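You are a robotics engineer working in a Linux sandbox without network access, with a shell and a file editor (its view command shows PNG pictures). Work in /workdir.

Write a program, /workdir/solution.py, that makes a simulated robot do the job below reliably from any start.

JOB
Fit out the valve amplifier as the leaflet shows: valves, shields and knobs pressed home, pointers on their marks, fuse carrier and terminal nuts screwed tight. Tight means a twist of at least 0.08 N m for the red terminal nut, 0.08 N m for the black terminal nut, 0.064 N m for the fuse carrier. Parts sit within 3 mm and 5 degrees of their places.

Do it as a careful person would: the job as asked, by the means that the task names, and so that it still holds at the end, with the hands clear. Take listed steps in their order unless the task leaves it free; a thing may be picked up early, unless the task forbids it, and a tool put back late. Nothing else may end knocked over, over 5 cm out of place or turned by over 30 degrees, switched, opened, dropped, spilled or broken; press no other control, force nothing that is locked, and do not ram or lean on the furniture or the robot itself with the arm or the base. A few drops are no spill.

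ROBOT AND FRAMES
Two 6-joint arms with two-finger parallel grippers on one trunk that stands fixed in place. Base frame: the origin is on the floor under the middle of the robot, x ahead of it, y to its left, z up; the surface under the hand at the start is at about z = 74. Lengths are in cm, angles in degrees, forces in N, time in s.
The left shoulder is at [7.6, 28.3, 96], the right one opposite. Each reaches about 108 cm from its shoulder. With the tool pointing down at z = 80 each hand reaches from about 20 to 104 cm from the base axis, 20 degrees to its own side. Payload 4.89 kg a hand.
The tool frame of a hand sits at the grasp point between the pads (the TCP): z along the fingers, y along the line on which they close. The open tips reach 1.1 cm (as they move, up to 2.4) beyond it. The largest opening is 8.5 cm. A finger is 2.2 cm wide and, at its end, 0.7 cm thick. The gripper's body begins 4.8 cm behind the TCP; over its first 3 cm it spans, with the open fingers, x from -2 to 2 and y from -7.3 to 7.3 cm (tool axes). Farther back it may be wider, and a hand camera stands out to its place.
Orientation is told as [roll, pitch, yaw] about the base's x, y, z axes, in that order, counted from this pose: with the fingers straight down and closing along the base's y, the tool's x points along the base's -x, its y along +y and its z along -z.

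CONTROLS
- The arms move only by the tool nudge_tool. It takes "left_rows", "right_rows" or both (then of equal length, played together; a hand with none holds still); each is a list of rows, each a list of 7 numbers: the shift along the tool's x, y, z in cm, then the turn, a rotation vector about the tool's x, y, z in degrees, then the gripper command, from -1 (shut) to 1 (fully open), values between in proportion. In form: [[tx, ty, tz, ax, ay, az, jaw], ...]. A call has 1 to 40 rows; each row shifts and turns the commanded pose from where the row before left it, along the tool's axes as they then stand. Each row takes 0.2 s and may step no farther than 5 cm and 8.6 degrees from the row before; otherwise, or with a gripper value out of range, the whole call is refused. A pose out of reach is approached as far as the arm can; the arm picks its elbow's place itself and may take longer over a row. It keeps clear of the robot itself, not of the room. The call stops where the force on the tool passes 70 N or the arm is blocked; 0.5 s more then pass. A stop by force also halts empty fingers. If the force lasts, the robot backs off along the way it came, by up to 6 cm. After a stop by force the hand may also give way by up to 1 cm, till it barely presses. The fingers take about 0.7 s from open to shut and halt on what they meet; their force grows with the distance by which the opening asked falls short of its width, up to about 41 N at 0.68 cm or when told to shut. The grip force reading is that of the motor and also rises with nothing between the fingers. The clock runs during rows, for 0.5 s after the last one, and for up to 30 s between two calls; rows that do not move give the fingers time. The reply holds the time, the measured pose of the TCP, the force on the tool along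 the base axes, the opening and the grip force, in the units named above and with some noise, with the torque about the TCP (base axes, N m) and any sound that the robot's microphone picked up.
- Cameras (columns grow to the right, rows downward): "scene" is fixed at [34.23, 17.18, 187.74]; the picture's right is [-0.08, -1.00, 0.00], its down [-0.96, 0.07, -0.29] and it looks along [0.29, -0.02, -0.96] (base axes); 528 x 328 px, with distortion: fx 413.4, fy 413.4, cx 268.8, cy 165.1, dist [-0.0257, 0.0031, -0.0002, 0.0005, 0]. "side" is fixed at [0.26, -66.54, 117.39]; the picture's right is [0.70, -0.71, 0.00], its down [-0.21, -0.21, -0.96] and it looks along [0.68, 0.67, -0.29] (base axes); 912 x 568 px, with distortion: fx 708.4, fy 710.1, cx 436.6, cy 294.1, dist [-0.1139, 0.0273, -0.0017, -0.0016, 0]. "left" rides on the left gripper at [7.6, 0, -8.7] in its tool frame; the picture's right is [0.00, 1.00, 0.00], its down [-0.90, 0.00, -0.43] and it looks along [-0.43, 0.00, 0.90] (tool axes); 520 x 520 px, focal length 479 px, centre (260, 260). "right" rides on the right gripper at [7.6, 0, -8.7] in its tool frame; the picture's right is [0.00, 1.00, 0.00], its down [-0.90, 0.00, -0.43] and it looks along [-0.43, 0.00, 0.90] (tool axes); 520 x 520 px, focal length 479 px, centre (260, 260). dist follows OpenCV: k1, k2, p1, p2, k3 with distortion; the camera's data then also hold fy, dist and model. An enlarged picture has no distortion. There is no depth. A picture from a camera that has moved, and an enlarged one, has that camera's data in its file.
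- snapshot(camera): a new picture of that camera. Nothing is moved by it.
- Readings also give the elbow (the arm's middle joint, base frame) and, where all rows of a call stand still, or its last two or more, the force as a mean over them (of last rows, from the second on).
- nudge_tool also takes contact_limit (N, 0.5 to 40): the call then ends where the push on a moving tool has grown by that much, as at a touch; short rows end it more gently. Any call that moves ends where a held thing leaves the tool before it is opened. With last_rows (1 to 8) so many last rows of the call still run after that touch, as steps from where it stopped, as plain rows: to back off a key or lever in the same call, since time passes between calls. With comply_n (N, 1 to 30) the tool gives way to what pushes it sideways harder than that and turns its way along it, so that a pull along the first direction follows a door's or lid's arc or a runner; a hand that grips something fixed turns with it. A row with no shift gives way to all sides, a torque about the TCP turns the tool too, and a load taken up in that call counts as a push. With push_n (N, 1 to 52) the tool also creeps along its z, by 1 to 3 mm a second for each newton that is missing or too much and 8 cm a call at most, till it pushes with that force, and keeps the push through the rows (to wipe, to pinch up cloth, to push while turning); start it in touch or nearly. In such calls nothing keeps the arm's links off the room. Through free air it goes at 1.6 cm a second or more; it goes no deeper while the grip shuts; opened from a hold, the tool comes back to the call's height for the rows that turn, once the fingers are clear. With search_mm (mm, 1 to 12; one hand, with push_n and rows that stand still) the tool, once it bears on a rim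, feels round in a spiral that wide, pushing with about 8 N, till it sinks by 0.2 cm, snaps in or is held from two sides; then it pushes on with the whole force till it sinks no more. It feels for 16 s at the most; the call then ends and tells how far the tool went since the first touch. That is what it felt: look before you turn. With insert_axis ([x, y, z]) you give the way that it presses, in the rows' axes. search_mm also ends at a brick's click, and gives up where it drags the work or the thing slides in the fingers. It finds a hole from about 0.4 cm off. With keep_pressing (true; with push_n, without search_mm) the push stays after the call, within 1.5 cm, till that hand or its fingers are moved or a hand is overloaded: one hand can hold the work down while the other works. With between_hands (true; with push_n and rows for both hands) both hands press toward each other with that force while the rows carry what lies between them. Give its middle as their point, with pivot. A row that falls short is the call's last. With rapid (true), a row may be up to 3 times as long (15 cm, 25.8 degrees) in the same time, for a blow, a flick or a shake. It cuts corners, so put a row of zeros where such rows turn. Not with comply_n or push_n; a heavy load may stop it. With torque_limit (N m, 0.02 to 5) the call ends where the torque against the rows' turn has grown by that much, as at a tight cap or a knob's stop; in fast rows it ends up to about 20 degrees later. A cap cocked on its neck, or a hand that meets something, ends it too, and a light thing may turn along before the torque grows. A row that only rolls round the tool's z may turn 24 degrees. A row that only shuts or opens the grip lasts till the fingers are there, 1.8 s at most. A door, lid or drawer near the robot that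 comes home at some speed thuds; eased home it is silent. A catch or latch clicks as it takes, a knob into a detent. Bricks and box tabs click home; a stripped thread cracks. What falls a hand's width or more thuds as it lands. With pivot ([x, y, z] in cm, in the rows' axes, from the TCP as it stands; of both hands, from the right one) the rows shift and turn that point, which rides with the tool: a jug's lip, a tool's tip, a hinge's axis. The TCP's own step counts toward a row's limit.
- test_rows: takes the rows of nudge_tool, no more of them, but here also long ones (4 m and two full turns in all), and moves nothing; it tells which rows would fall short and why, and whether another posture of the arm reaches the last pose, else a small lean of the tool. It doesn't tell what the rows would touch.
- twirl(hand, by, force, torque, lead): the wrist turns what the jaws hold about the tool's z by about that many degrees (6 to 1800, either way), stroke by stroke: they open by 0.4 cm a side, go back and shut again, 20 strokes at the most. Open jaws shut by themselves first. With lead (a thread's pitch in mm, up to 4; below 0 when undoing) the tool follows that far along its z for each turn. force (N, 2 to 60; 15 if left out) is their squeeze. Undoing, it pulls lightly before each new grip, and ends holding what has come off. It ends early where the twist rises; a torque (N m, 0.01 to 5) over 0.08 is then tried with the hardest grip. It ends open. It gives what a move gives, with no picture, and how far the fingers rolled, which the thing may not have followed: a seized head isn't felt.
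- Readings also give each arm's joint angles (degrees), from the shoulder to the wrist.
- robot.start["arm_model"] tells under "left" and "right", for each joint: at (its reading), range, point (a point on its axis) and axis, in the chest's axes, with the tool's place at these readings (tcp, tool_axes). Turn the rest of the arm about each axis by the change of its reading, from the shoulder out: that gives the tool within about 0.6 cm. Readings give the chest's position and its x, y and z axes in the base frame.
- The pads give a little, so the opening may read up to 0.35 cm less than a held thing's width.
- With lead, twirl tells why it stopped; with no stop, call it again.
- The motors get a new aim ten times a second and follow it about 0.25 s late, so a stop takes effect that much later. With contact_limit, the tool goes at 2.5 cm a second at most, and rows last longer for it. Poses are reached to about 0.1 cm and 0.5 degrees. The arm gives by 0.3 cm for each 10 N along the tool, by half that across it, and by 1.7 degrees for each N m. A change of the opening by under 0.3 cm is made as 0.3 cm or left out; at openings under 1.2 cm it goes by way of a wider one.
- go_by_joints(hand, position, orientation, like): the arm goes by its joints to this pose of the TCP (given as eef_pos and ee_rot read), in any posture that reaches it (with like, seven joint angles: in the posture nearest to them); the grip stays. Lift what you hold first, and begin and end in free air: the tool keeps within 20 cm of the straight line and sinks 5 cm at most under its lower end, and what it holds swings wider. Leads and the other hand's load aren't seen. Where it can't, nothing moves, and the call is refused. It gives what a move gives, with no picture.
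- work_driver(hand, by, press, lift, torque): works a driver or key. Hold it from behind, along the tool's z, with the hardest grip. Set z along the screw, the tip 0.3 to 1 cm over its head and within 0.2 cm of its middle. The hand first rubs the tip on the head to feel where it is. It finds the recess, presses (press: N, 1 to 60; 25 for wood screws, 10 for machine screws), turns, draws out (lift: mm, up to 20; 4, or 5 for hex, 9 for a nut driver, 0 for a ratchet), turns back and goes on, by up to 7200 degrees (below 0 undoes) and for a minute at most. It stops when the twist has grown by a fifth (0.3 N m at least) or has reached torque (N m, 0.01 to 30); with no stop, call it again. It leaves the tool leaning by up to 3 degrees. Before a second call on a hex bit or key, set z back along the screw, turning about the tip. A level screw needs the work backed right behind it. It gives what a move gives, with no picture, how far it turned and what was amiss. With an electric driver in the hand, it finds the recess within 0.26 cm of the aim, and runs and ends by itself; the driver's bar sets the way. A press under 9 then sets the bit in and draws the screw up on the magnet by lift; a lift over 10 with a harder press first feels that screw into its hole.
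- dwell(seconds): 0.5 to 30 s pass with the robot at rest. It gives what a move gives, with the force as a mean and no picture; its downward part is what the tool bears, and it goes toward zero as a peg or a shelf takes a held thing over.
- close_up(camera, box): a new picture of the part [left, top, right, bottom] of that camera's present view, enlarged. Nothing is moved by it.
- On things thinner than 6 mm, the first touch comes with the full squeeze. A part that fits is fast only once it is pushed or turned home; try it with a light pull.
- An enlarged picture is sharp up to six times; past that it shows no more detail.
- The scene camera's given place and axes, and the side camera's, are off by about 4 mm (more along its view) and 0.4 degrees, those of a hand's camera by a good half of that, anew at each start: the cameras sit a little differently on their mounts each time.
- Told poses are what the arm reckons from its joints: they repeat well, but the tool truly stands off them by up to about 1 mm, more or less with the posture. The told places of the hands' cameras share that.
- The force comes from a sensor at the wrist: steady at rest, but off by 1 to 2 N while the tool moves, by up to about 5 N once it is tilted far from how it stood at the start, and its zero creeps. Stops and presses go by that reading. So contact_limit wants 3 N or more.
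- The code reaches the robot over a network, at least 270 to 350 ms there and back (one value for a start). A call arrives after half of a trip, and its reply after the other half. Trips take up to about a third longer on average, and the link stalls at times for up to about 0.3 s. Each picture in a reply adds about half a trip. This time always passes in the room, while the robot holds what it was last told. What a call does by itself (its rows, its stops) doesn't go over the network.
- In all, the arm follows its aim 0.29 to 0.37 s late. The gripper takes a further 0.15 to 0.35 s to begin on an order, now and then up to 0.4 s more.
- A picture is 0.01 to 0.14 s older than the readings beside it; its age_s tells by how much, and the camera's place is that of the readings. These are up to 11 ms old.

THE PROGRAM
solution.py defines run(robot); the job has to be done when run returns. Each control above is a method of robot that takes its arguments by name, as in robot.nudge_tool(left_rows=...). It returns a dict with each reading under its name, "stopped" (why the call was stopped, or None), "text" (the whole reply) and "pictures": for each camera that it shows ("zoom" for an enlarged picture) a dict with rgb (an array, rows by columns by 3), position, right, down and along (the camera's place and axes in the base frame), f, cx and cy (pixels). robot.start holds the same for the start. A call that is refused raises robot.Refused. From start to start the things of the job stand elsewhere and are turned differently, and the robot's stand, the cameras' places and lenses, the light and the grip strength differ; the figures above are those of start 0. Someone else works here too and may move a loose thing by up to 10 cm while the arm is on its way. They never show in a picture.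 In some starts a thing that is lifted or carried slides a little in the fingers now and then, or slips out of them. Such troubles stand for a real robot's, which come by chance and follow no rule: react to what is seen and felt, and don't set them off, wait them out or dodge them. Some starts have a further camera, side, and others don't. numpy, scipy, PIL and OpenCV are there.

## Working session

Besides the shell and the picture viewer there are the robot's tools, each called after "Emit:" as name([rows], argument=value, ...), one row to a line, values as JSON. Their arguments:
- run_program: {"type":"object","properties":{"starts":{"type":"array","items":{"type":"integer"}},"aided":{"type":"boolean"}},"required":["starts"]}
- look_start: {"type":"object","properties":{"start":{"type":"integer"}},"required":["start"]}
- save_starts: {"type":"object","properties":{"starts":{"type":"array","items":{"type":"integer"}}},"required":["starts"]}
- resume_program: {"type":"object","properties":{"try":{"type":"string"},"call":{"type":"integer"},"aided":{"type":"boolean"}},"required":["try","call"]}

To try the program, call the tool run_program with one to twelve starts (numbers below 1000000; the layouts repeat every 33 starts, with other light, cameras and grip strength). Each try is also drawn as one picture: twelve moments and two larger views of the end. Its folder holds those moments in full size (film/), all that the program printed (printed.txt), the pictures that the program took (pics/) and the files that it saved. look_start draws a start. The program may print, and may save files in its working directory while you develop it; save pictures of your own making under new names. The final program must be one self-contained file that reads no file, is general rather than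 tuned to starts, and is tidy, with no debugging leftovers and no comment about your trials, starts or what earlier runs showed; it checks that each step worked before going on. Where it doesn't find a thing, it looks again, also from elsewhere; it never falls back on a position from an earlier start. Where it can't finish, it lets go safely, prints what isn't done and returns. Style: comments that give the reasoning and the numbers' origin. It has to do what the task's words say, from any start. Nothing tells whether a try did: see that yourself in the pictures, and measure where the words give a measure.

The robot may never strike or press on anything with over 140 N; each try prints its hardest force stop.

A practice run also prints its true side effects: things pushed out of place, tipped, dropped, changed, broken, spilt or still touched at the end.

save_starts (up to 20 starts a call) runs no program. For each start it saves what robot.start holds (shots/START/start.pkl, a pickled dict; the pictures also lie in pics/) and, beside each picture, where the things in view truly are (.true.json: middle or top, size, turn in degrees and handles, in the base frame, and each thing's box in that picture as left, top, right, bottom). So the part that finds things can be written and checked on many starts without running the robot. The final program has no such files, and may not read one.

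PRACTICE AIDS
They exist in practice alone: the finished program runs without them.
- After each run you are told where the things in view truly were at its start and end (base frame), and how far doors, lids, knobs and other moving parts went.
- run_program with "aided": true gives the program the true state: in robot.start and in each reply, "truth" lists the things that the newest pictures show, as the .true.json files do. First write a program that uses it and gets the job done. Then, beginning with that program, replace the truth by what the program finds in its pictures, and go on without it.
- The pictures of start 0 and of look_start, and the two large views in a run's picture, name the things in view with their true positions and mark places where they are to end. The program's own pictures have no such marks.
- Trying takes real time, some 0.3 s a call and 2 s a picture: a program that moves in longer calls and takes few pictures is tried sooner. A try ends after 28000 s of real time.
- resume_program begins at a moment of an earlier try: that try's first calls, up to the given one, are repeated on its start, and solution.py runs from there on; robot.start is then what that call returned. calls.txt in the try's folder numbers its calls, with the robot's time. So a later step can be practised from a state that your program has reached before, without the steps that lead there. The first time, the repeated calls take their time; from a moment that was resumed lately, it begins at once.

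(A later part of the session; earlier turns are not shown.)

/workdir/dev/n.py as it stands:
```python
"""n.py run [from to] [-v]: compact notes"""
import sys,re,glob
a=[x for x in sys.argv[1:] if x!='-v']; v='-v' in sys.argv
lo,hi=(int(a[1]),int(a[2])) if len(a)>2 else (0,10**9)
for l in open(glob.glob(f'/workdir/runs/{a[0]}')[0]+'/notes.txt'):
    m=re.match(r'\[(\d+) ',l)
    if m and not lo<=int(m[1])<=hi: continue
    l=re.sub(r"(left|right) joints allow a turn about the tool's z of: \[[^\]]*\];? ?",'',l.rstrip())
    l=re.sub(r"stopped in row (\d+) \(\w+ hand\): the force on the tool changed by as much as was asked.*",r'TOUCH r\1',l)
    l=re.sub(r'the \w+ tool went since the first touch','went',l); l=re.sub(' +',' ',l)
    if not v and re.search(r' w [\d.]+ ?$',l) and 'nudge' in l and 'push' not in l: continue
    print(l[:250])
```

Emit:
run_program(starts=[103,110,100,115,117,118,124,129,130,126,112,106])

```text
start 103: the program ran to its end; ended at 1692 s after 470 calls; force stops 0; side effects: none; picture: runs/018_start103/film.png
truly, at the start (base frame, cm): rectifier valve middle [90.1, 25.6, 75.9], turned -156.0 degrees; power valve middle [86.8, 39.8, 75.6], turned 110.0 degrees; power valve middle [74.0, 37.2, 76.4], turned -159.0 degrees; power valve middle [65.0, -48.2, 75.6], turned 112.0 degrees; power valve middle [86.7, -33.7, 76.0], turned -121.0 degrees; small valve middle [69.0, 31.5, 79.0], turned -90.0 degrees; valve shield middle [59.1, 28.7, 76.2], turned 101.0 degrees; small valve middle [69.0, -27.0, 79.0], turned -90.0 degrees; valve shield middle [83.8, -39.2, 76.2], turned 57.0 degrees; pointer knob middle [50.8, -15.3, 74.9], turned -19.0 degrees; pointer knob middle [50.1, -3.1, 74.9], turned 104.0 degrees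; pointer knob middle [61.1, -34.4, 75.7], turned -16.0 degrees; red terminal nut middle [53.6, 29.0, 75.5], turned -117.0 degrees; black terminal nut middle [50.0, 4.9, 74.9], turned 91.0 degrees; fuse carrier middle [65.9, 34.5, 75.7], turned -72.0 degrees; amplifier chassis middle [73.0, -2.0, 80.5], turned -90.0 degrees
truly, at the end (base frame, cm): rectifier valve middle [72.2, 11.0, 85.5], turned 163.0 degrees; power valve middle [72.2, 4.2, 84.9], turned -179.0 degrees; power valve middle [72.2, -1.8, 84.9], turned -94.0 degrees; power valve middle [72.2, -13.8, 85.0], turned -16.0 degrees; power valve middle [72.2, -7.8, 85.0], turned 158.0 degrees; small valve middle [66.3, 6.8, 82.9], turned -90.0 degrees; valve shield middle [66.2, 6.8, 83.1], turned -123.0 degrees; small valve middle [66.2, 1.4, 82.9], turned -90.0 degrees; valve shield middle [66.2, 1.4, 83.1], turned 101.0 degrees; pointer knob middle [66.4, -9.8, 81.2], turned -90.0 degrees; pointer knob middle [66.4, -4.4, 81.2], turned -90.0 degrees; pointer knob middle [66.4, -15.2, 81.2], turned -90.0 degrees; red terminal nut middle [79.8, -9.0, 81.6], turned -108.0 degrees; black terminal nut middle [79.8, -15.0, 81.6], turned -124.0 degrees; fuse carrier middle [66.2, 12.2, 81.9], turned -162.0 degrees; yellow patch plug middle [34.7, 65.9, 74.7], turned -90.0 degrees
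The amplifier is fitted out.

start 110: the program ran to its end; ended at 1757 s after 504 calls; force stops 0; side effects: none; picture: runs/018_start110/film.png
truly, at the start (base frame, cm): rectifier valve middle [84.3, 13.1, 76.7], turned -5.0 degrees; power valve middle [93.2, 26.4, 76.3], turned 175.0 degrees; power valve middle [94.0, 10.0, 76.4], turned -160.0 degrees; power valve middle [83.5, -58.0, 75.6], turned 96.0 degrees; power valve middle [93.1, -47.2, 76.4], turned 132.0 degrees; small valve middle [79.0, 21.5, 79.0], turned -90.0 degrees; valve shield middle [68.6, 4.9, 76.2], turned -75.0 degrees; small valve middle [79.0, -37.0, 79.0], turned -90.0 degrees; valve shield middle [79.4, -47.9, 76.2], turned 81.0 degrees; pointer knob middle [66.2, -19.1, 75.7], turned 66.0 degrees; pointer knob middle [74.7, -41.0, 75.7], turned 50.0 degrees; pointer knob middle [63.2, -43.9, 75.7], turned 153.0 degrees; red terminal nut middle [60.8, 3.8, 74.7], turned 92.0 degrees; black terminal nut middle [66.7, 1.9, 75.5], turned 11.0 degrees; fuse carrier middle [65.7, 26.0, 75.7], turned 43.0 degrees; teal recital t-shirt middle [73.9, 44.0, 77.5], its own corners (two of the hem, then the upper outer ends) [[65.8, 44.5, 74.2], [73.4, 46.3, 74.1], [75.5, 34.2, 74.1], [67.8, 51.3, 74.3]], the middle of its top edge [83.1, 38.8, 74.2], 17% lying open
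truly, at the end (base frame, cm): rectifier valve middle [82.2, 1.0, 85.5], turned -15.0 degrees; power valve middle [82.2, -5.8, 84.9], turned -161.0 degrees; power valve middle [82.2, -11.8, 84.9], turned -49.0 degrees; power valve middle [82.2, -23.8, 84.9], turned 154.0 degrees; power valve middle [82.2, -17.8, 85.0], turned -71.0 degrees; small valve middle [76.3, -3.2, 82.9], turned -90.0 degrees; valve shield middle [76.2, -3.2, 83.1], turned 102.0 degrees; small valve middle [76.2, -8.6, 82.9], turned -91.0 degrees; valve shield middle [76.2, -8.6, 83.1], turned -143.0 degrees; pointer knob middle [76.4, -14.4, 81.2], turned -90.0 degrees; pointer knob middle [76.4, -19.8, 81.2], turned -89.0 degrees; pointer knob middle [76.4, -25.2, 81.2], turned -90.0 degrees; red terminal nut middle [89.8, -19.0, 81.6], turned -82.0 degrees; black terminal nut middle [89.8, -25.0, 81.6], turned -72.0 degrees; fuse carrier middle [76.2, 2.2, 81.9], turned -131.0 degrees; yellow patch plug middle [44.7, 55.9, 74.7], turned -90.0 degrees
The amplifier is fitted out.

start 100: the program ran to its end; ended at 1802 s after 501 calls; force stops 0; side effects: none; picture: runs/018_start100/film.png
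truly, at the start (base frame, cm): rectifier valve middle [101.7, 38.1, 75.9], turned -34.0 degrees; power valve middle [94.6, 29.8, 76.4], turned 170.0 degrees; power valve middle [84.0, 33.5, 76.4], turned 162.0 degrees; power valve middle [91.8, -30.3, 76.4], turned -98.0 degrees; power valve middle [103.0, -23.2, 75.6], turned 148.0 degrees; small valve middle [79.0, 41.5, 79.0], turned -90.0 degrees; valve shield middle [67.5, 28.6, 76.2], turned -36.0 degrees; small valve middle [79.0, -17.0, 79.0], turned -90.0 degrees; valve shield middle [77.0, -21.8, 76.2], turned 35.0 degrees; pointer knob middle [60.2, -0.9, 74.9], turned 7.0 degrees; pointer knob middle [64.1, -16.0, 75.7], turned -70.0 degrees; pointer knob middle [73.1, -27.5, 75.7], turned -163.0 degrees; red terminal nut middle [61.0, 16.9, 74.9], turned -88.0 degrees; black terminal nut middle [60.6, 22.9, 74.7], turned 13.0 degrees; fuse carrier middle [82.1, 37.7, 75.7], turned 169.0 degrees; teal recital t-shirt middle [73.9, 64.0, 77.5], its own corners (two of the hem, then the upper outer ends) [[65.8, 64.5, 74.2], [73.4, 66.3, 74.1], [75.5, 54.1, 74.1], [67.9, 71.3, 74.3]], the middle of its top edge [83.1, 58.7, 74.2], 17% lying open
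truly, at the end (base frame, cm): rectifier valve middle [82.2, 21.0, 85.5], turned -98.0 degrees; power valve middle [82.2, 14.2, 84.9], turned -143.0 degrees; power valve middle [82.2, 8.2, 84.9], turned -144.0 degrees; power valve middle [82.2, -3.9, 85.0], turned 161.0 degrees; power valve middle [82.2, 2.2, 84.9], turned -169.0 degrees; small valve middle [76.3, 16.8, 82.9], turned -90.0 degrees; valve shield middle [76.2, 16.8, 83.1], turned 144.0 degrees; small valve middle [76.2, 11.4, 82.9], turned -90.0 degrees; valve shield middle [76.2, 11.4, 83.1], turned 179.0 degrees; pointer knob middle [76.4, 5.6, 81.2], turned -88.0 degrees; pointer knob middle [76.4, 0.2, 81.2], turned -89.0 degrees; pointer knob middle [76.4, -5.2, 81.2], turned -89.0 degrees; red terminal nut middle [89.8, 1.0, 81.6], turned 43.0 degrees; black terminal nut middle [89.8, -5.0, 81.6], turned 138.0 degrees; fuse carrier middle [76.2, 22.2, 81.9], turned 170.0 degrees; yellow patch plug middle [44.7, 75.9, 74.7], turned -90.0 degrees
The amplifier is fitted out.

start 115: the program ran to its end; ended at 1662 s after 502 calls; force stops 0; side effects: none; picture: runs/018_start115/film.png
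truly, at the start (base frame, cm): rectifier valve middle [83.2, 47.5, 75.9], turned -86.0 degrees; power valve middle [92.9, 30.7, 76.0], turned 88.0 degrees; power valve middle [78.8, 22.2, 76.4], turned 164.0 degrees; power valve middle [87.1, -39.0, 76.4], turned 144.0 degrees; power valve middle [76.3, -45.2, 75.9], turned -141.0 degrees; small valve middle [74.0, 31.5, 79.0], turned -90.0 degrees; valve shield middle [53.9, 14.1, 75.4], turned -173.0 degrees; small valve middle [74.0, -27.0, 79.0], turned -90.0 degrees; valve shield middle [79.8, -33.2, 76.2], turned 6.0 degrees; pointer knob middle [69.4, -26.0, 75.7], turned -67.0 degrees; pointer knob middle [62.3, -7.6, 75.7], turned -175.0 degrees; pointer knob middle [70.2, -35.4, 75.7], turned -137.0 degrees; red terminal nut middle [57.7, 19.2, 75.5], turned 85.0 degrees; black terminal nut middle [55.3, 6.0, 74.7], turned 125.0 degrees; fuse carrier middle [71.0, 24.6, 75.7], turned -38.0 degrees; amplifier chassis middle [78.0, -2.0, 80.5], turned -90.0 degrees
truly, at the end (base frame, cm): rectifier valve middle [77.2, 11.0, 85.6], turned -171.0 degrees; power valve middle [77.2, 4.2, 84.9], turned -118.0 degrees; power valve middle [77.2, -1.8, 85.0], turned -124.0 degrees; power valve middle [77.2, -7.8, 85.0], turned -132.0 degrees; power valve middle [77.2, -13.8, 85.0], turned 98.0 degrees; small valve middle [71.3, 6.8, 82.9], turned -90.0 degrees; valve shield middle [71.2, 6.8, 83.1], turned -27.0 degrees; small valve middle [71.3, 1.4, 82.9], turned -90.0 degrees; valve shield middle [71.2, 1.4, 83.1], turned -98.0 degrees; pointer knob middle [71.4, -9.8, 81.2], turned -90.0 degrees; pointer knob middle [71.4, -4.4, 81.2], turned -89.0 degrees; pointer knob middle [71.4, -15.2, 81.2],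 turned -91.0 degrees; red terminal nut middle [84.8, -9.0, 81.6], turned -63.0 degrees; black terminal nut middle [84.8, -15.0, 81.6], turned -34.0 degrees; fuse carrier middle [71.5, 24.5, 75.7], turned -18.0 degrees; yellow patch plug middle [39.7, 65.9, 74.7], turned -90.0 degrees
The amplifier is fitted out.

start 117: the program ran to its end; ended at 1658 s after 446 calls; force stops 0; side effects: none; picture: runs/018_start117/film.png
truly, at the start (base frame, cm): rectifier valve middle [92.5, 28.5, 76.2], turned 133.0 degrees; power valve middle [92.6, 33.6, 76.0], turned -49.0 degrees; power valve middle [84.0, 26.0, 79.9], turned -90.0 degrees; power valve middle [85.8, -37.1, 76.3], turned -38.0 degrees; power valve middle [71.3, -34.7, 76.4], turned 79.0 degrees; small valve middle [74.0, 36.5, 79.0], turned -90.0 degrees; valve shield middle [52.2, 13.5, 75.4], turned -58.0 degrees; small valve middle [74.0, -22.0, 79.0], turned -90.0 degrees; valve shield middle [79.1, -40.4, 75.4], turned -75.0 degrees; pointer knob middle [59.1, -14.4, 75.7], turned -146.0 degrees; pointer knob middle [62.3, -3.6, 75.7], turned 14.0 degrees; pointer knob middle [50.6, -30.5, 74.9], turned 81.0 degrees; red terminal nut middle [60.5, 30.5, 75.5], turned 104.0 degrees; black terminal nut middle [58.3, 14.5, 75.5], turned 1.0 degrees; fuse carrier middle [66.9, 43.9, 75.1], turned 63.0 degrees; teal recital t-shirt middle [68.9, 59.0, 77.5], its own corners (two of the hem, then the upper outer ends) [[60.8, 59.5, 74.2], [68.4, 61.3, 74.1], [70.5, 49.2, 74.1], [62.8, 66.3, 74.3]], the middle of its top edge [78.1, 53.8, 74.2], 17% lying open
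truly, at the end (base frame, cm): rectifier valve middle [77.2, 16.0, 85.5], turned 14.0 degrees; power valve middle [77.2, 3.2, 84.9], turned 164.0 degrees; power valve middle [77.2, 9.2, 84.9], turned -53.0 degrees; power valve middle [77.2, -8.8, 84.9], turned -126.0 degrees; power valve middle [77.3, -2.8, 85.0], turned -139.0 degrees; small valve middle [71.3, 11.8, 82.9], turned -90.0 degrees; valve shield middle [71.2, 11.8, 83.1], turned -103.0 degrees; small valve middle [71.2, 6.4, 82.9], turned -90.0 degrees; valve shield middle [71.2, 6.4, 83.1], turned -67.0 degrees; pointer knob middle [71.4, -4.8, 81.2], turned -89.0 degrees; pointer knob middle [71.4, 0.6, 81.2], turned -90.0 degrees; pointer knob middle [71.4, -10.2, 81.2], turned -93.0 degrees; red terminal nut middle [84.8, -4.0, 81.6], turned 109.0 degrees; black terminal nut middle [84.8, -10.0, 81.6], turned -129.0 degrees; fuse carrier middle [71.2, 17.2, 81.9], turned -100.0 degrees; yellow patch plug middle [39.7, 70.9, 74.7], turned -90.0 degrees
The amplifier is fitted out.

start 118: the program ran to its end; ended at 1577 s after 455 calls; force stops 0; side effects: none; picture: runs/018_start118/film.png
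truly, at the start (base frame, cm): rectifier valve middle [79.0, 17.2, 76.7], turned 166.0 degrees; power valve middle [83.9, 31.6, 75.6], turned 116.0 degrees; power valve middle [92.0, 25.7, 76.0], turned 93.0 degrees; power valve middle [86.1, -57.5, 75.6], turned -112.0 degrees; power valve middle [78.5, -42.1, 76.4], turned 167.0 degrees; small valve middle [74.0, 21.5, 79.0], turned -90.0 degrees; valve shield middle [46.9, -1.1, 75.4], turned -7.0 degrees; small valve middle [74.0, -37.0, 79.0], turned -90.0 degrees; valve shield middle [78.5, -52.2, 76.2], turned 53.0 degrees; pointer knob middle [64.2, -13.0, 75.7], turned -152.0 degrees; pointer knob middle [47.8, -32.6, 74.9], turned 86.0 degrees; pointer knob middle [67.7, -50.0, 75.7], turned 74.0 degrees; red terminal nut middle [66.7, 15.2, 75.5], turned -25.0 degrees; black terminal nut middle [58.8, 0.2, 75.5], turned 45.0 degrees; fuse carrier middle [61.4, 24.6, 75.7], turned 27.0 degrees; teal recital t-shirt middle [68.9, 44.0, 77.5], its own corners (two of the hem, then the upper outer ends) [[60.8, 44.5, 74.2], [68.4, 46.3, 74.1], [70.5, 34.2, 74.1], [62.8, 51.3, 74.3]], the middle of its top edge [78.1, 38.8, 74.2], 17% lying open
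truly, at the end (base frame, cm): rectifier valve middle [77.3, 1.0, 85.6], turned -165.0 degrees; power valve middle [77.3, -5.8, 85.0], turned -126.0 degrees; power valve middle [77.3, -11.8, 84.9], turned -102.0 degrees; power valve middle [77.3, -23.8, 84.9], turned 98.0 degrees; power valve middle [77.3, -17.8, 84.9], turned -124.0 degrees; small valve middle [71.3, -3.2, 82.9], turned -91.0 degrees; valve shield middle [71.3, -3.2, 83.1], turned -110.0 degrees; small valve middle [71.3, -8.6, 82.9], turned -91.0 degrees; valve shield middle [71.3, -8.6, 83.1], turned -93.0 degrees; pointer knob middle [71.5, -14.4, 81.2], turned -91.0 degrees; pointer knob middle [71.5, -19.8, 81.2], turned -90.0 degrees; pointer knob middle [71.5, -25.2, 81.2], turned -91.0 degrees; red terminal nut middle [84.9, -19.0, 81.6], turned -23.0 degrees; black terminal nut middle [84.9, -25.0, 81.6], turned -64.0 degrees; fuse carrier middle [71.3, 2.2, 81.9], turned -129.0 degrees; yellow patch plug middle [39.7, 55.9, 74.7], turned -90.0 degrees
The amplifier is fitted out.

start 124: the program ran to its end; ended at 1515 s after 430 calls; force stops 0; side effects: none; picture: runs/018_start124/film.png
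truly, at the start (base frame, cm): rectifier valve middle [91.5, 25.1, 75.9], turned -2.0 degrees; power valve middle [73.4, 36.2, 75.6], turned -78.0 degrees; power valve middle [87.7, 13.4, 76.0], turned -81.0 degrees; power valve middle [78.9, -54.2, 76.2], turned -42.0 degrees; power valve middle [73.3, -45.7, 76.4], turned 162.0 degrees; small valve middle [69.0, 21.5, 79.0], turned -90.0 degrees; valve shield middle [45.8, 12.2, 75.4], turned -32.0 degrees; small valve middle [69.0, -37.0, 79.0], turned -90.0 degrees; valve shield middle [85.1, -45.1, 76.2], turned -67.0 degrees; pointer knob middle [57.5, -17.5, 75.7], turned -144.0 degrees; pointer knob middle [50.1, -14.7, 74.9], turned 16.0 degrees; pointer knob middle [48.5, -43.1, 74.9], turned 101.0 degrees; red terminal nut middle [56.1, 16.6, 75.5], turned 37.0 degrees; black terminal nut middle [53.5, 0.3, 75.5], turned 44.0 degrees; fuse carrier middle [58.7, 31.0, 74.9], turned 167.0 degrees; duster middle [67.7, -64.2, 75.6], its own corners [[80.2, -56.3, 74.2], [71.6, -62.2, 74.0], [61.4, -70.9, 74.1], [74.0, -67.8, 75.8]], 27% lying open
truly, at the end (base frame, cm): rectifier valve middle [72.2, 1.0, 85.5], turned -135.0 degrees; power valve middle [72.2, -5.8, 85.0], turned -61.0 degrees; power valve middle [72.2, -11.8, 84.9], turned 176.0 degrees; power valve middle [72.2, -23.8, 85.0], turned -149.0 degrees; power valve middle [72.2, -17.8, 84.9], turned -161.0 degrees; small valve middle [66.2, -3.2, 82.9], turned -90.0 degrees; valve shield middle [66.2, -3.2, 83.1], turned -18.0 degrees; small valve middle [66.2, -8.6, 82.9], turned -109.0 degrees; valve shield middle [66.2, -8.6, 83.1], turned -154.0 degrees; pointer knob middle [66.4, -19.8, 81.2], turned -88.0 degrees; pointer knob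 middle [66.4, -14.4, 81.2], turned -90.0 degrees; pointer knob middle [66.4, -25.2, 81.2], turned -91.0 degrees; red terminal nut middle [79.8, -19.0, 81.6], turned 27.0 degrees; black terminal nut middle [79.8, -25.0, 81.6], turned -71.0 degrees; fuse carrier middle [66.2, 2.2, 81.9], turned -129.0 degrees; yellow patch plug middle [34.7, 55.9, 74.7], turned -90.0 degrees
The amplifier is fitted out.

start 129: the program ran to its end; ended at 1670 s after 500 calls; force stops 0; side effects: none; picture: runs/018_start129/film.png
truly, at the start (base frame, cm): rectifier valve middle [68.5, 28.9, 76.7], turned 10.0 degrees; power valve middle [74.0, 35.0, 79.9], turned -90.0 degrees; power valve middle [87.6, 28.6, 75.6], turned 143.0 degrees; power valve middle [74.1, -46.0, 75.6], turned 96.0 degrees; power valve middle [76.9, -49.8, 75.6], turned 82.0 degrees; small valve middle [64.0, 31.5, 79.0], turned -90.0 degrees; valve shield middle [35.9, 13.3, 75.4], turned 60.0 degrees; small valve middle [64.0, -27.0, 79.0], turned -90.0 degrees; valve shield middle [61.7, -34.4, 76.2], turned 30.0 degrees; pointer knob middle [42.9, -21.8, 74.9], turned -142.0 degrees; pointer knob middle [51.0, -6.1, 75.7], turned -37.0 degrees; pointer knob middle [37.9, -31.5, 74.9], turned 124.0 degrees; red terminal nut middle [56.3, 22.3, 75.5], turned -180.0 degrees; black terminal nut middle [44.8, 12.2, 74.9], turned 95.0 degrees; fuse carrier middle [50.6, 34.9, 75.7], turned -27.0 degrees; amplifier chassis middle [68.0, -2.0, 80.5], turned -90.0 degrees
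truly, at the end (base frame, cm): rectifier valve middle [67.3, 11.0, 85.6], turned 167.0 degrees; power valve middle [67.2, 4.2, 84.9], turned -45.0 degrees; power valve middle [67.2, -1.8, 84.9], turned -45.0 degrees; power valve middle [67.2, -7.8, 85.0], turned -146.0 degrees; power valve middle [67.2, -13.8, 85.0], turned 35.0 degrees; small valve middle [61.3, 6.8, 82.9], turned -90.0 degrees; valve shield middle [61.2, 6.8, 83.1], turned -119.0 degrees; small valve middle [61.3, 1.4, 82.9], turned -91.0 degrees; valve shield middle [61.2, 1.4, 83.1], turned -113.0 degrees; pointer knob middle [61.4, -9.8, 81.2], turned -93.0 degrees; pointer knob middle [61.4, -4.4, 81.2], turned -89.0 degrees; pointer knob middle [61.4, -15.2, 81.2], turned -89.0 degrees; red terminal nut middle [74.8, -9.0, 81.6], turned 91.0 degrees; black terminal nut middle [74.8, -15.0, 81.6], turned 68.0 degrees; fuse carrier middle [61.2, 12.2, 81.9], turned -159.0 degrees; yellow patch plug middle [29.7, 65.9, 74.7], turned -90.0 degrees
The amplifier is fitted out.

start 130: the program ran to its end; ended at 1575 s after 434 calls; force stops 0; side effects: none; picture: runs/018_start130/film.png
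truly, at the start (base frame, cm): rectifier valve middle [79.2, 25.3, 76.7], turned -9.0 degrees; power valve middle [100.1, 30.8, 75.6], turned -9.0 degrees; power valve middle [93.2, 18.1, 75.9], turned 47.0 degrees; power valve middle [66.9, -52.9, 75.6], turned 63.0 degrees; power valve middle [80.3, -43.9, 76.4], turned -136.0 degrees; small valve middle [74.0, 26.5, 79.0], turned -90.0 degrees; valve shield middle [46.5, 3.3, 75.4], turned 43.0 degrees; small valve middle [74.0, -32.0, 79.0], turned -90.0 degrees; valve shield middle [92.4, -39.8, 75.4], turned 84.0 degrees; pointer knob middle [61.4, -17.5, 75.7], turned -105.0 degrees; pointer knob middle [55.1, -24.6, 74.9], turned 166.0 degrees; pointer knob middle [68.2, -37.9, 75.7], turned 3.0 degrees; red terminal nut middle [55.1, 12.3, 74.7], turned 170.0 degrees; black terminal nut middle [63.8, 1.0, 75.5], turned 163.0 degrees; fuse carrier middle [63.6, 31.8, 75.7], turned 57.0 degrees; amplifier chassis middle [78.0, -7.0, 80.5], turned -90.0 degrees
truly, at the end (base frame, cm): rectifier valve middle [77.3, 6.0, 85.6], turned -15.0 degrees; power valve middle [77.3, -6.8, 85.0], turned -39.0 degrees; power valve middle [77.3, -0.8, 85.0], turned -86.0 degrees; power valve middle [77.2, -18.8, 85.0], turned 154.0 degrees; power valve middle [77.3, -12.8, 85.0], turned -51.0 degrees; small valve middle [71.3, 1.8, 82.9], turned 121.0 degrees; valve shield middle [71.3, 1.8, 83.1], turned -165.0 degrees; small valve middle [71.3, -3.6, 82.9], turned -165.0 degrees; valve shield middle [71.2, -3.6, 83.1], turned -136.0 degrees; pointer knob middle [71.4, -9.4, 81.2], turned -89.0 degrees; pointer knob middle [71.4, -14.8, 81.2], turned -89.0 degrees; pointer knob middle [71.4, -20.2, 81.2], turned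 -90.0 degrees; red terminal nut middle [84.8, -14.0, 81.6], turned 10.0 degrees; black terminal nut middle [84.8, -20.0, 81.6], turned -132.0 degrees; fuse carrier middle [71.3, 7.2, 81.9], turned -130.0 degrees; yellow patch plug middle [39.7, 60.9, 74.7], turned -90.0 degrees
The amplifier is fitted out.

start 126: the program ran to its end; ended at 1738 s after 503 calls; force stops 0; side effects: none; picture: runs/018_start126/film.png
truly, at the start (base frame, cm): rectifier valve middle [84.4, 28.9, 76.7], turned -174.0 degrees; power valve middle [84.0, 39.0, 75.6], turned 5.0 degrees; power valve middle [104.1, 31.0, 75.6], turned -153.0 degrees; power valve middle [98.5, -43.7, 75.9], turned -69.0 degrees; power valve middle [93.8, -33.5, 76.4], turned 167.0 degrees; small valve middle [79.0, 26.5, 79.0], turned -90.0 degrees; valve shield middle [67.2, 7.7, 76.2], turned -17.0 degrees; small valve middle [79.0, -32.0, 79.0], turned -90.0 degrees; valve shield middle [82.5, -44.9, 76.2], turned 78.0 degrees; pointer knob middle [60.9, -26.9, 74.9], turned -151.0 degrees; pointer knob middle [62.6, -19.4, 75.7], turned 6.0 degrees; pointer knob middle [73.2, -38.0, 75.7], turned -83.0 degrees; red terminal nut middle [62.7, 6.9, 75.5], turned -75.0 degrees; black terminal nut middle [64.2, 20.4, 75.5], turned -150.0 degrees; fuse carrier middle [72.9, 17.4, 75.7], turned 157.0 degrees; teal recital t-shirt middle [73.9, 49.0, 77.5], its own corners (two of the hem, then the upper outer ends) [[65.8, 49.5, 74.2], [73.4, 51.3, 74.1], [75.5, 39.2, 74.1], [67.8, 56.3, 74.3]], the middle of its top edge [83.1, 43.8, 74.2], 17% lying open
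truly, at the end (base frame, cm): rectifier valve middle [82.2, 6.0, 85.5], turned 13.0 degrees; power valve middle [82.2, -0.8, 84.9], turned 41.0 degrees; power valve middle [82.2, -6.8, 84.9], turned -175.0 degrees; power valve middle [82.2, -18.8, 84.9], turned 161.0 degrees; power valve middle [82.2, -12.8, 85.0], turned 30.0 degrees; small valve middle [76.2, 1.8, 82.9], turned -89.0 degrees; valve shield middle [76.2, 1.8, 83.1], turned -80.0 degrees; small valve middle [76.2, -3.6, 82.9], turned -90.0 degrees; valve shield middle [76.2, -3.6, 83.1], turned -24.0 degrees; pointer knob middle [76.4, -9.4, 81.2], turned -89.0 degrees; pointer knob middle [76.4, -14.8, 81.2], turned -90.0 degrees; pointer knob middle [76.4, -20.2, 81.2], turned -91.0 degrees; red terminal nut middle [89.8, -14.0, 81.6], turned -71.0 degrees; black terminal nut middle [89.8, -20.0, 81.6], turned 110.0 degrees; fuse carrier middle [76.2, 7.2, 81.9], turned -160.0 degrees; yellow patch plug middle [44.7, 60.9, 74.7], turned -90.0 degrees
The amplifier is fitted out.

start 112: the program ran to its end; ended at 1602 s after 458 calls; force stops 1, the hardest at 70 N; side effects: none; picture: runs/018_start112/film.png
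truly, at the start (base frame, cm): rectifier valve middle [91.8, 36.6, 75.9], turned 79.0 degrees; power valve middle [94.1, 27.6, 76.4], turned 147.0 degrees; power valve middle [89.0, 16.0, 79.9], turned -90.0 degrees; power valve middle [82.9, -45.9, 76.4], turned -111.0 degrees; power valve middle [102.0, -50.2, 75.6], turned -62.0 degrees; small valve middle [79.0, 26.5, 79.0], turned -90.0 degrees; valve shield middle [69.4, 5.9, 76.2], turned 1.0 degrees; small valve middle [79.0, -32.0, 79.0], turned -90.0 degrees; valve shield middle [76.0, -51.0, 75.4], turned -84.0 degrees; pointer knob middle [66.2, -24.0, 75.7], turned -76.0 degrees; pointer knob middle [62.7, -35.9, 75.7], turned -19.0 degrees; pointer knob middle [65.2, -43.1, 75.7], turned 34.0 degrees; red terminal nut middle [54.4, 4.1, 74.7], turned -27.0 degrees; black terminal nut middle [55.0, 11.1, 74.7], turned 148.0 degrees; fuse carrier middle [82.3, 33.0, 75.7], turned -111.0 degrees; amplifier chassis middle [83.0, -7.0, 80.5], turned -90.0 degrees
truly, at the end (base frame, cm): rectifier valve middle [82.3, 6.0, 85.5], turned 15.0 degrees; power valve middle [82.2, -6.8, 84.9], turned -100.0 degrees; power valve middle [82.2, -0.8, 84.9], turned -45.0 degrees; power valve middle [82.2, -12.8, 85.0], turned -168.0 degrees; power valve middle [82.2, -18.8, 85.0], turned -116.0 degrees; small valve middle [76.3, 1.8, 82.9], turned -91.0 degrees; valve shield middle [76.2, 1.8, 83.1], turned 114.0 degrees; small valve middle [76.2, -3.6, 82.9], turned -90.0 degrees; valve shield middle [76.2, -3.6, 83.1], turned -2.0 degrees; pointer knob middle [76.4, -9.4, 81.2], turned -89.0 degrees; pointer knob middle [76.4, -14.8, 81.2], turned -91.0 degrees; pointer knob middle [76.4, -20.2, 81.2],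 turned -90.0 degrees; red terminal nut middle [89.8, -14.0, 81.6], turned -143.0 degrees; black terminal nut middle [89.8, -20.0, 81.6], turned 35.0 degrees; fuse carrier middle [76.3, 7.2, 81.9], turned 82.0 degrees; yellow patch plug middle [44.7, 60.9, 74.7], turned -90.0 degrees
The amplifier is fitted out.

start 106: the program ran to its end; ended at 1735 s after 509 calls; force stops 0; side effects: none; picture: runs/018_start106/film.png
truly, at the start (base frame, cm): rectifier valve middle [95.4, 35.4, 76.2], turned 152.0 degrees; power valve middle [95.6, 17.3, 76.2], turned -89.0 degrees; power valve middle [93.9, 25.3, 79.6], turned 26.0 degrees; power valve middle [97.8, -40.9, 75.6], turned -16.0 degrees; power valve middle [79.4, -36.3, 76.4], turned 175.0 degrees; small valve middle [79.0, 26.5, 79.0], turned -90.0 degrees; valve shield middle [70.8, 20.0, 76.2], turned 11.0 degrees; small valve middle [79.0, -32.0, 79.0], turned -90.0 degrees; valve shield middle [91.3, -44.6, 76.2], turned 96.0 degrees; pointer knob middle [67.7, -7.2, 75.7], turned -97.0 degrees; pointer knob middle [62.6, -26.1, 75.7], turned 29.0 degrees; pointer knob middle [71.6, -46.4, 75.7], turned -167.0 degrees; red terminal nut middle [68.2, 10.3, 75.5], turned 88.0 degrees; black terminal nut middle [58.0, 6.0, 74.7], turned -73.0 degrees; fuse carrier middle [58.8, 30.2, 74.9], turned -109.0 degrees; teal recital t-shirt middle [73.9, 49.0, 77.5], its own corners (two of the hem, then the upper outer ends) [[65.8, 49.5, 74.2], [73.4, 51.3, 74.1], [75.5, 39.1, 74.1], [67.8, 56.3, 74.3]], the middle of its top edge [83.1, 43.7, 74.2], 17% lying open
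truly, at the end (base frame, cm): rectifier valve middle [82.2, 6.0, 85.5], turned 29.0 degrees; power valve middle [82.2, -0.8, 84.9], turned -167.0 degrees; power valve middle [82.2, -6.8, 85.0], turned -157.0 degrees; power valve middle [82.3, -18.8, 85.0], turned -109.0 degrees; power valve middle [82.2, -12.8, 84.9], turned -68.0 degrees; small valve middle [76.2, 1.8, 82.9], turned -90.0 degrees; valve shield middle [76.2, 1.8, 83.1], turned -175.0 degrees; small valve middle [76.3, -3.6, 82.9], turned -90.0 degrees; valve shield middle [76.2, -3.6, 83.1], turned -87.0 degrees; pointer knob middle [76.4, -9.4, 81.2], turned -90.0 degrees; pointer knob middle [76.4, -14.8, 81.2], turned -90.0 degrees; pointer knob middle [76.4, -20.2, 81.2], turned -90.0 degrees; red terminal nut middle [89.8, -14.0, 81.6], turned 93.0 degrees; black terminal nut middle [89.8, -20.0, 81.6], turned -175.0 degrees; fuse carrier middle [76.2, 7.2, 81.9], turned -12.0 degrees; yellow patch lead middle [58.8, 63.5, 74.3]
The amplifier is fitted out.
```

```bash
cd /workdir; for d in runs/018_*; do echo "## $d $(tail -1 $d/notes.txt)"; grep -E "TROUBLE|DRAG|SKIPPED|STRAIGHT|TURNED|way_out|in_the_way|straight False|find_parts" $d/notes.txt | cut -c1-170; done
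```

```text
## runs/018_start100 [501 t1802] end real 3481 cpu 68
[38 t76] find_parts 15 of 15 
[103 t615]   plan None straight False
[103 t615]   way_out None
[103 t615]   in_the_way power valve [84.02 33.5  76.4 ] ax[ 0.14  0.99 -0.01]
[122 t671]   plan left slant -90 lean 24 cost 1.7 w 0.53/0.73 straight False
[348 t1367]   plan left slant -90 lean 15 cost 1.3 w 3.26/4.36 straight False
[459 t1678]   plan right slant -90 lean 1 cost 0.5 w 3.26/4.36 straight False
## runs/018_start103 [470 t1692] end real 3528 cpu 80
[38 t76] find_parts 15 of 15 
[115 t648]   plan left slant 90 lean 6 cost 0.8 w 0.53/1.03 straight False
[413 t1527]   plan None straight False
[413 t1527]   way_out right 2.8 by [-6.   -0.02  0.  ]
[425 t1571] find_parts 1 of 1 power valve [ 58.92 -47.25  75.52] ax[ 1.   -0.01 -0.03]
[434 t1592] TROUBLE there is no free way for the right arm
## runs/018_start106 [509 t1735] end real 3396 cpu 78
[38 t72] find_parts 14 of 15 
[190 t893] TURNED
[265 t1097]   plan right slant 105 lean 15 cost 0.6 w 2.77/3.87 straight False
[357 t1325] find_parts 4 of 4 power valve [ 79.45 -35.99  76.31] ax[-1.    0.06 -0.02]; power valve [94.51 20.42 76.22] ax[-0.4  -0.92 -0.05]; power valve [97.51 17.63 75
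[362 t1348]   plan left slant -105 lean 20 cost 2.0 w 3.26/4.36 straight False
[376 t1394]   plan left slant -105 lean 21 cost 2.2 w 3.26/3.86 straight False
[432 t1537]   plan right slant -90 lean 1 cost 0.8 w 3.26/4.36 straight False
[473 t1649] TROUBLE the power valve has slipped out of the fingers
[479 t1659] find_parts 1 of 1 power valve [ 98.63 -39.98  75.59] ax[-0.11 -0.99 -0.02]
## runs/018_start110 [504 t1757] end real 3606 cpu 120
[38 t70] find_parts 15 of 15 
[278 t1144]   plan left slant -90 lean 15 cost 1.5 w 3.0/4.10 straight False
[284 t1160] TROUBLE the fingers shut to 3.3 cm on the rectifier valve
[288 t1165]   plan left slant -75 lean 18 cost 1.6 w 3.0/4.10 straight False
[294 t1181] TROUBLE the fingers shut to 3.3 cm on the rectifier valve
[349 t1322]   plan left slant -120 lean 28 cost 1.0 w 2.9/4.00 straight False
[389 t1427]   plan right slant 90 lean 2 cost 0.8 w 2.9/4.00 straight False
[425 t1521]   plan None straight False
[425 t1521]   way_out right 2.4 by [ 5.93 -0.93  0.  ]
[429 t1542] TROUBLE the hand met something on its way to the power valve
[433 t1549]   plan None straight False
[433 t1549]   way_out right 2.1 by [ 5.94 -0.81  0.  ]
[437 t1569] TROUBLE the hand met something on its way to the power valve
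[441 t1576]   plan None straight False
[441 t1576]   way_out right 1.5 by [ 5.94 -0.81  0.  ]
[445 t1595] TROUBLE the hand met something on its way to the power valve
[449 t1603]   plan None straight False
[449 t1603]   way_out right 1.9 by [ 5.94 -0.81  0.  ]
[453 t1622] TROUBLE the hand met something on its way to the power valve
[457 t1630]   plan None straight False
[457 t1630]   way_out right 1.1 by [ 5.9  -1.11  0.  ]
[461 t1647] TROUBLE the hand met something on its way to the power valve
[465 t1655]   plan right slant 75 lean 33 cost 3.9 w 3.26/3.46 straight False
## runs/018_start112 [458 t1602] end real 3212 cpu 65
[38 t72] find_parts 15 of 15 
[74 t356] TROUBLE the fingers shut to 0.0 cm on the black terminal nut
[79 t369] find_parts 1 of 1 black terminal nut [58.48  6.86 74.76] ax[ 0. -0.  1.]
[299 t1160]   plan left slant -75 lean 12 cost 0.9 w 3.26/3.86 straight False
[340 t1284]   plan left slant 75 lean 17 cost 1.1 w 2.9/3.50 straight False
## runs/018_start115 [502 t1662] end real 3508 cpu 131
[38 t71] find_parts 15 of 15 
[71 t351] TROUBLE the black terminal nut has slipped out of the fingers
[77 t362] find_parts 1 of 1 black terminal nut [66.69  2.83 75.48] ax[ 0.05 -0.02 -1.  ]
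[82 t377]   plan None straight False
[82 t377]   way_out None
[82 t377]   in_the_way None
[82 t377] TROUBLE no hand can get at the black terminal nut
[86 t389]   plan None straight False
[86 t389]   way_out None
[86 t389]   in_the_way None
[153 t750]   plan left slant -75 lean 19 cost 2.9 w 1.77/1.97 straight False
[160 t768] TROUBLE the fingers shut to 0.0 cm on the fuse carrier
[164 t774]   plan None straight False
[164 t774]   way_out None
[164 t774]   in_the_way None
[164 t774] TROUBLE no hand can get at the fuse carrier
[168 t785]   plan None straight False
[168 t785]   way_out None
[168 t785]   in_the_way None
[168 t785] TROUBLE no hand can get at the fuse carrier
[172 t797]   plan None straight False
[172 t797]   way_out None
[172 t797]   in_the_way None
[172 t797] TROUBLE no hand can get at the fuse carrier
[176 t808]   plan None straight False
[176 t808]   way_out None
[176 t808]   in_the_way None
[176 t808] TROUBLE no hand can get at the fuse carrier
[180 t820]   plan None straight False
[180 t820]   way_out None
[180 t820]   in_the_way None
[180 t820] TROUBLE no hand can get at the fuse carrier
[184 t831]   plan None straight False
[184 t831]   way_out None
[184 t831]   in_the_way None
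[184 t831] TROUBLE no hand can get at the fuse carrier
[188 t842]   plan None straight False
[188 t842]   way_out None
[188 t842]   in_the_way None
[188 t842] TROUBLE no hand can get at the fuse carrier
[192 t854]   plan None straight False
[192 t854]   way_out None
[192 t854]   in_the_way None
[192 t854] TROUBLE no hand can get at the fuse carrier
[196 t865]   plan None straight False
[196 t865]   way_out None
[196 t865]   in_the_way None
[196 t865] TROUBLE no hand can get at the fuse carrier
[196 t865] TROUBLE no hand can get at the fuse carrier
[196 t865] SKIPPED
[336 t1219]   plan right slant 90 lean 15 cost 1.7 w 2.77/3.87 straight False
[418 t1439]   plan left slant -90 lean 15 cost 1.2 w 3.26/4.36 straight False
## runs/018_start117 [446 t1658] end real 3171 cpu 66
[38 t76] find_parts 15 of 15 
[85 t568]   plan left slant 90 lean 7 cost 1.6 w 1.77/2.87 straight False
[295 t1216]   plan left slant -90 lean 6 cost 0.9 w 3.26/4.36 straight False
[335 t1342]   plan left slant 75 lean 10 cost 0.5 w 2.9/4.00 straight False
## runs/018_start118 [455 t1576] end real 3398 cpu 64
[38 t73] find_parts 15 of 15 
[121 t702] TROUBLE the fingers shut to 0.0 cm on the pointer knob
[125 t707] find_parts 1 of 1 pointer knob [ 70.78 -43.46  75.8 ] ax[-0.09 -0.08  0.99]
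[252 t1021] TROUBLE the valve shield has slipped out of the fingers
[258 t1033] find_parts 1 of 1 valve shield [48.3  -1.94 75.32] ax[-0.99  0.15  0.02]
[416 t1472]   plan right slant 90 lean 3 cost 0.3 w 2.9/4.00 straight False
## runs/018_start124 [430 t1515] end real 3147 cpu 58
[38 t70] find_parts 15 of 15 
[97 t577]   plan left slant -105 lean 15 cost 2.3 w 1.77/2.37 straight False
## runs/018_start126 [503 t1738] end real 3440 cpu 72
[38 t74] find_parts 15 of 15 
[131 t727] find_parts 1 of 1 pointer knob [ 53.95 -26.48  74.72] ax[-0.01  0.01  1.  ]
[142 t757] TROUBLE the pointer knob has slipped out of the fingers
[149 t775] find_parts 1 of 1 pointer knob [ 63.71 -25.27  75.99] ax[-0.91  0.41 -0.03]
[153 t783]   plan right slant -60 lean 25 cost 1.6 w 2.47/3.57 straight False
[288 t1156]   plan right slant -105 lean 15 cost 0.5 w 2.77/3.87 straight False
[392 t1451]   plan right slant 75 lean 17 cost 2.1 w 2.9/3.50 straight False
[397 t1464] TROUBLE the power valve has slipped out of the fingers
[403 t1476] find_parts 1 of 1 power valve [102.4  -32.32  75.64] ax[-0.17  0.98 -0.03]
[407 t1489]   plan right slant -90 lean 15 cost 1.2 w 3.26/4.36 straight False
[413 t1504] TROUBLE the power valve has slipped out of the fingers
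[419 t1515] find_parts 1 of 1 power valve [104.93 -37.95  75.6 ] ax[-0.13  0.99 -0.03]
[423 t1524]   plan right slant 90 lean 15 cost 1.6 w 2.9/4.00 straight False
[428 t1541] TROUBLE the power valve has slipped out of the fingers
[434 t1552] find_parts 1 of 1 power valve [105.64 -35.72  75.65] ax[-0.09  1.   -0.02]
[438 t1566]   plan right slant 105 lean 32 cost 2.9 w 2.9/3.50 straight False
[474 t1666] find_parts 1 of 1 power valve [ 97.61 -47.18  75.99] ax[-0.93  0.36  0.1 ]
## runs/018_start129 [500 t1670] end real 3310 cpu 76
[38 t70] find_parts 15 of 15 
[70 t333] TROUBLE the black terminal nut has slipped out of the fingers
[78 t352] find_parts 1 of 1 black terminal nut [38.39  6.24 74.85] ax[ 0.06 -1.    0.03]
[263 t1049] find_parts 1 of 1 valve shield [34.9  13.87 75.34] ax[-0.5  -0.87  0.  ]
[378 t1340] TROUBLE the fingers shut to 3.2 cm on the power valve
[382 t1348]   plan left slant 90 lean 2 cost 0.3 w 2.9/4.00 straight False
[396 t1386] find_parts 1 of 1 power valve [40.72  0.52 75.56] ax[ 0.92  0.39 -0.03]
[423 t1456]   plan right slant 90 lean 15 cost 2.7 w 2.9/3.50 straight False
[458 t1550]   plan right slant -90 lean 1 cost 0.5 w 3.26/4.36 straight False
## runs/018_start130 [434 t1575] end real 3210 cpu 64
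[38 t72] find_parts 15 of 15 
[315 t1250]   plan left slant -90 lean 15 cost 1.1 w 2.9/4.00 straight False
[394 t1469]   plan right slant 90 lean 1 cost 0.5 w 3.26/4.36 straight False
```

```bash
cd /workdir; python dev/n.py 018_start115 60 170 -v | cut -c1-200 | grep -v twirl | head -90; cat dev/v.py
```

```text
[64 t329] measured(2) 0.61 black terminal nut [55.37 6.11 74.73] ax[-0. 0. 1.] moved 0.07 mark 0.50
[64 t329] plan right slant 0 lean 0 cost 0.2 w 1.96/3.06 straight True
[67 t340] confirm [-0.01 -0.14 -0. ] 0.0 merit 0.72
[68 t345] . nudge r [55.23 6.09 76.91] F [-0.2 0.1 0.7] w 3.15
[69 t346] take w 1.96 off -0.06 0.00
[71 t351] . nudge r [69.03 -0.28 87.37] F [-0.3 0.2 0. ] w 0.0 heard: thud; stopped in row 7 (right hand): the held thing left the tool; the commanded pose is now the measured one
[71 t351] TROUBLE the black terminal nut has slipped out of the fingers
[77 t362] find_parts 1 of 1 black terminal nut [66.69 2.83 75.48] ax[ 0.05 -0.02 -1. ]
[82 t377] measured(2) 0.70 black terminal nut [66.65 2.95 75.54] ax[ 0. 0.01 -1. ] moved 0.15 mark 0.50
[82 t377] plan None straight False
[82 t377] way_out None
[82 t377] in_the_way None
[82 t377] TROUBLE no hand can get at the black terminal nut
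[86 t389] measured(2) 0.70 black terminal nut [66.61 2.97 75.55] ax[ 0.01 0.01 -1. ] moved 0.04 mark 0.50
[86 t389] plan None straight False
[86 t389] way_out None
[86 t389] in_the_way None
[90 t408] confirm [ 0.06 -0.18 -0. ] 0.1 merit 0.72
[91 t412] . nudge r [64.95 3.29 77.21] F [-3.1 3.3 2.9] w 2.13
[92 t414] take w 1.92 off 0.08 0.01
[96 t427] . nudge r [50.8 0.5 77.2] F [ 1.2 -0.8 -0.4] w 1.92
[97 t429] . nudge r [50.88 0.45 76.69] F [ 1.5 -1.2 0.1] w 1.92 TOUCH r9
[104 t447] measured(2) 0.60 black terminal nut [49.4 1.13 74.88] ax[-0.91 0.41 0.01] moved 0.23 mark 0.50
[104 t447] plan right slant 45 lean 44 cost 1.3 w 1.96/3.06 straight True
[107 t458] confirm [ 0.05 -0.15 -0. ] 1.2 merit 0.48
[108 t463] . nudge r [48.42 1.5 76.64] F [-3. 2.3 2.2] w 3.08
[109 t465] take w 1.84 off 0.06 0.00
[116 t488] side 98 apart
[116 t488] in_hand(2) foot [0.04 0.05 2.46] d [0.01 0.05 0.01] turn [ 0. 3.8 -0. ] edges [0.79, 0.22]
[121 t504] side 92 apart
[121 t504] in_hand(2) foot [-0.01 0.03 2.52] d [-0.05 -0.02 0.06] turn [-0. 0.5 0. ] edges [0.76, 0.31]
[122 t507] . nudge r [ 83.07 -15.99 83.63] F [-0.9 2.5 3.2] w 1.84 TOUCH r13
[123 t510] . nudge r {'push_n': 7} [ 83.06 -15.99 83.64] F [-1.1 2.7 6.9] w 1.84
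[129 t526] side 93 apart
[129 t526] in_hand(2) foot [0.12 0.03 2.18] d [ 0.13 -0. -0.34] turn [-0.1 -5.6 0.1] edges [0.64, 0.79]
[134 t541] side 97 apart
[134 t541] in_hand(2) foot [0.12 0.02 2.21] d [-0. -0.01 0.02] turn [-0. -0.8 0. ] edges [0.58, 0.77]
[135 t545] . nudge r [ 83.51 -15.76 83.05] F [-0.6 2.3 2.2] w 1.84 TOUCH r15
[138 t548] on_seat(1) [0.03 0.01 0.57] tilt [0.5 0.2] yaw 0.0 edges 0.80 bare 0.22
[142 t559] . nudge r [ 84.85 -15. 84.39] F [-0.3 -0.5 1. ] w 3.04
[148 t735] on_seat(1) [ 0. -0.02 -0.04] tilt [0.1 0.4] yaw 0.0 edges 0.82 bare 0.29
[148 t735] == 2 fuse carrier -> fuse holder
[153 t750] measured(2) 0.66 fuse carrier [71.16 24.62 75.64] ax[-0.57 -0.82 -0. ] moved 0.10 mark 0.50
[153 t750] plan left slant -75 lean 19 cost 2.9 w 1.77/1.97 straight False
[155 t756] confirm [ 0.02 -0.05 0. ] 0.4 merit 0.62
[156 t761] . nudge l [69.55 23.06 78.03] F [ 0.1 0.8 -0.3] w 1.99 TOUCH r16
[160 t768] TROUBLE the fingers shut to 0.0 cm on the fuse carrier
[164 t774] measured(2) 0.65 fuse carrier [71.52 24.62 75.63] ax[-0.35 -0.94 -0. ] moved 0.34 mark 0.50
[164 t774] plan None straight False
[164 t774] way_out None
[164 t774] in_the_way None
[164 t774] TROUBLE no hand can get at the fuse carrier
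[168 t785] measured(2) 0.63 fuse carrier [71.51 24.59 75.64] ax[-0.35 -0.94 -0.01] moved 0.03 mark 0.50
[168 t785] plan None straight False
[168 t785] way_out None
[168 t785] in_the_way None
[168 t785] TROUBLE no hand can get at the fuse carrier
"""v.py run call[,call..] [x,y,z width]: the snapshots at these calls (optionally cropped round a point) -> view/a.png"""
from D import *
run=glob.glob('/workdir/runs/'+sys.argv[1])[0]; calls=list(map(int,sys.argv[2].split(',')))
log=pickle.load(open(run+'/log.pkl','rb')); files=sorted((f for f in glob.glob(run+'/pics/*.png') if '/000_' not in f),key=lambda f:int(os.path.basename(f).split('_')[0]))
idx={}; k=0
for i,(c,a,r,*_) in enumerate(log):
    for name,p in r['pictures'].items(): idx[i+1]=(files[k],name,p); k+=1
ims=[]
for c in calls:
    c=max(i for i in idx if i<=c); f,h,p=idx[c]; p=dict(p); p['rgb']=cv2.imread(f)[...,::-1]; v=View(p,h); v.rgb=p['rgb']
    if len(sys.argv)>3:
        pt=place(v.tool,np.array([[0,0,2.5]]))[0] if sys.argv[3]=='tip' else np.array(list(map(float,sys.argv[3].split(','))))
        im=draw(v,[],crop=(pt,float(sys.argv[4])))
    else: im=draw(v,[],scale=0.8)
    cv2.putText(im,f'{c} {h}',(4,14),0,0.5,(0,255,255),1); ims.append(im)
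n=min(3,len(ims)) if len(ims)!=4 else 2
while len(ims)%n: ims.append(0*ims[0])
cv2.imwrite('/workdir/view/'+os.environ.get('O','a')+'.png',np.vstack([np.hstack(ims[i:i+n]) for i in range(0,len(ims),n)]))
```

```bash
cd /workdir/dev; python v.py 018_start115 151,153,155,162,164,168 71.3,24.6,75.7 12; O=b python v.py 018_start115 116,121,129
```

```text
(no output)
```

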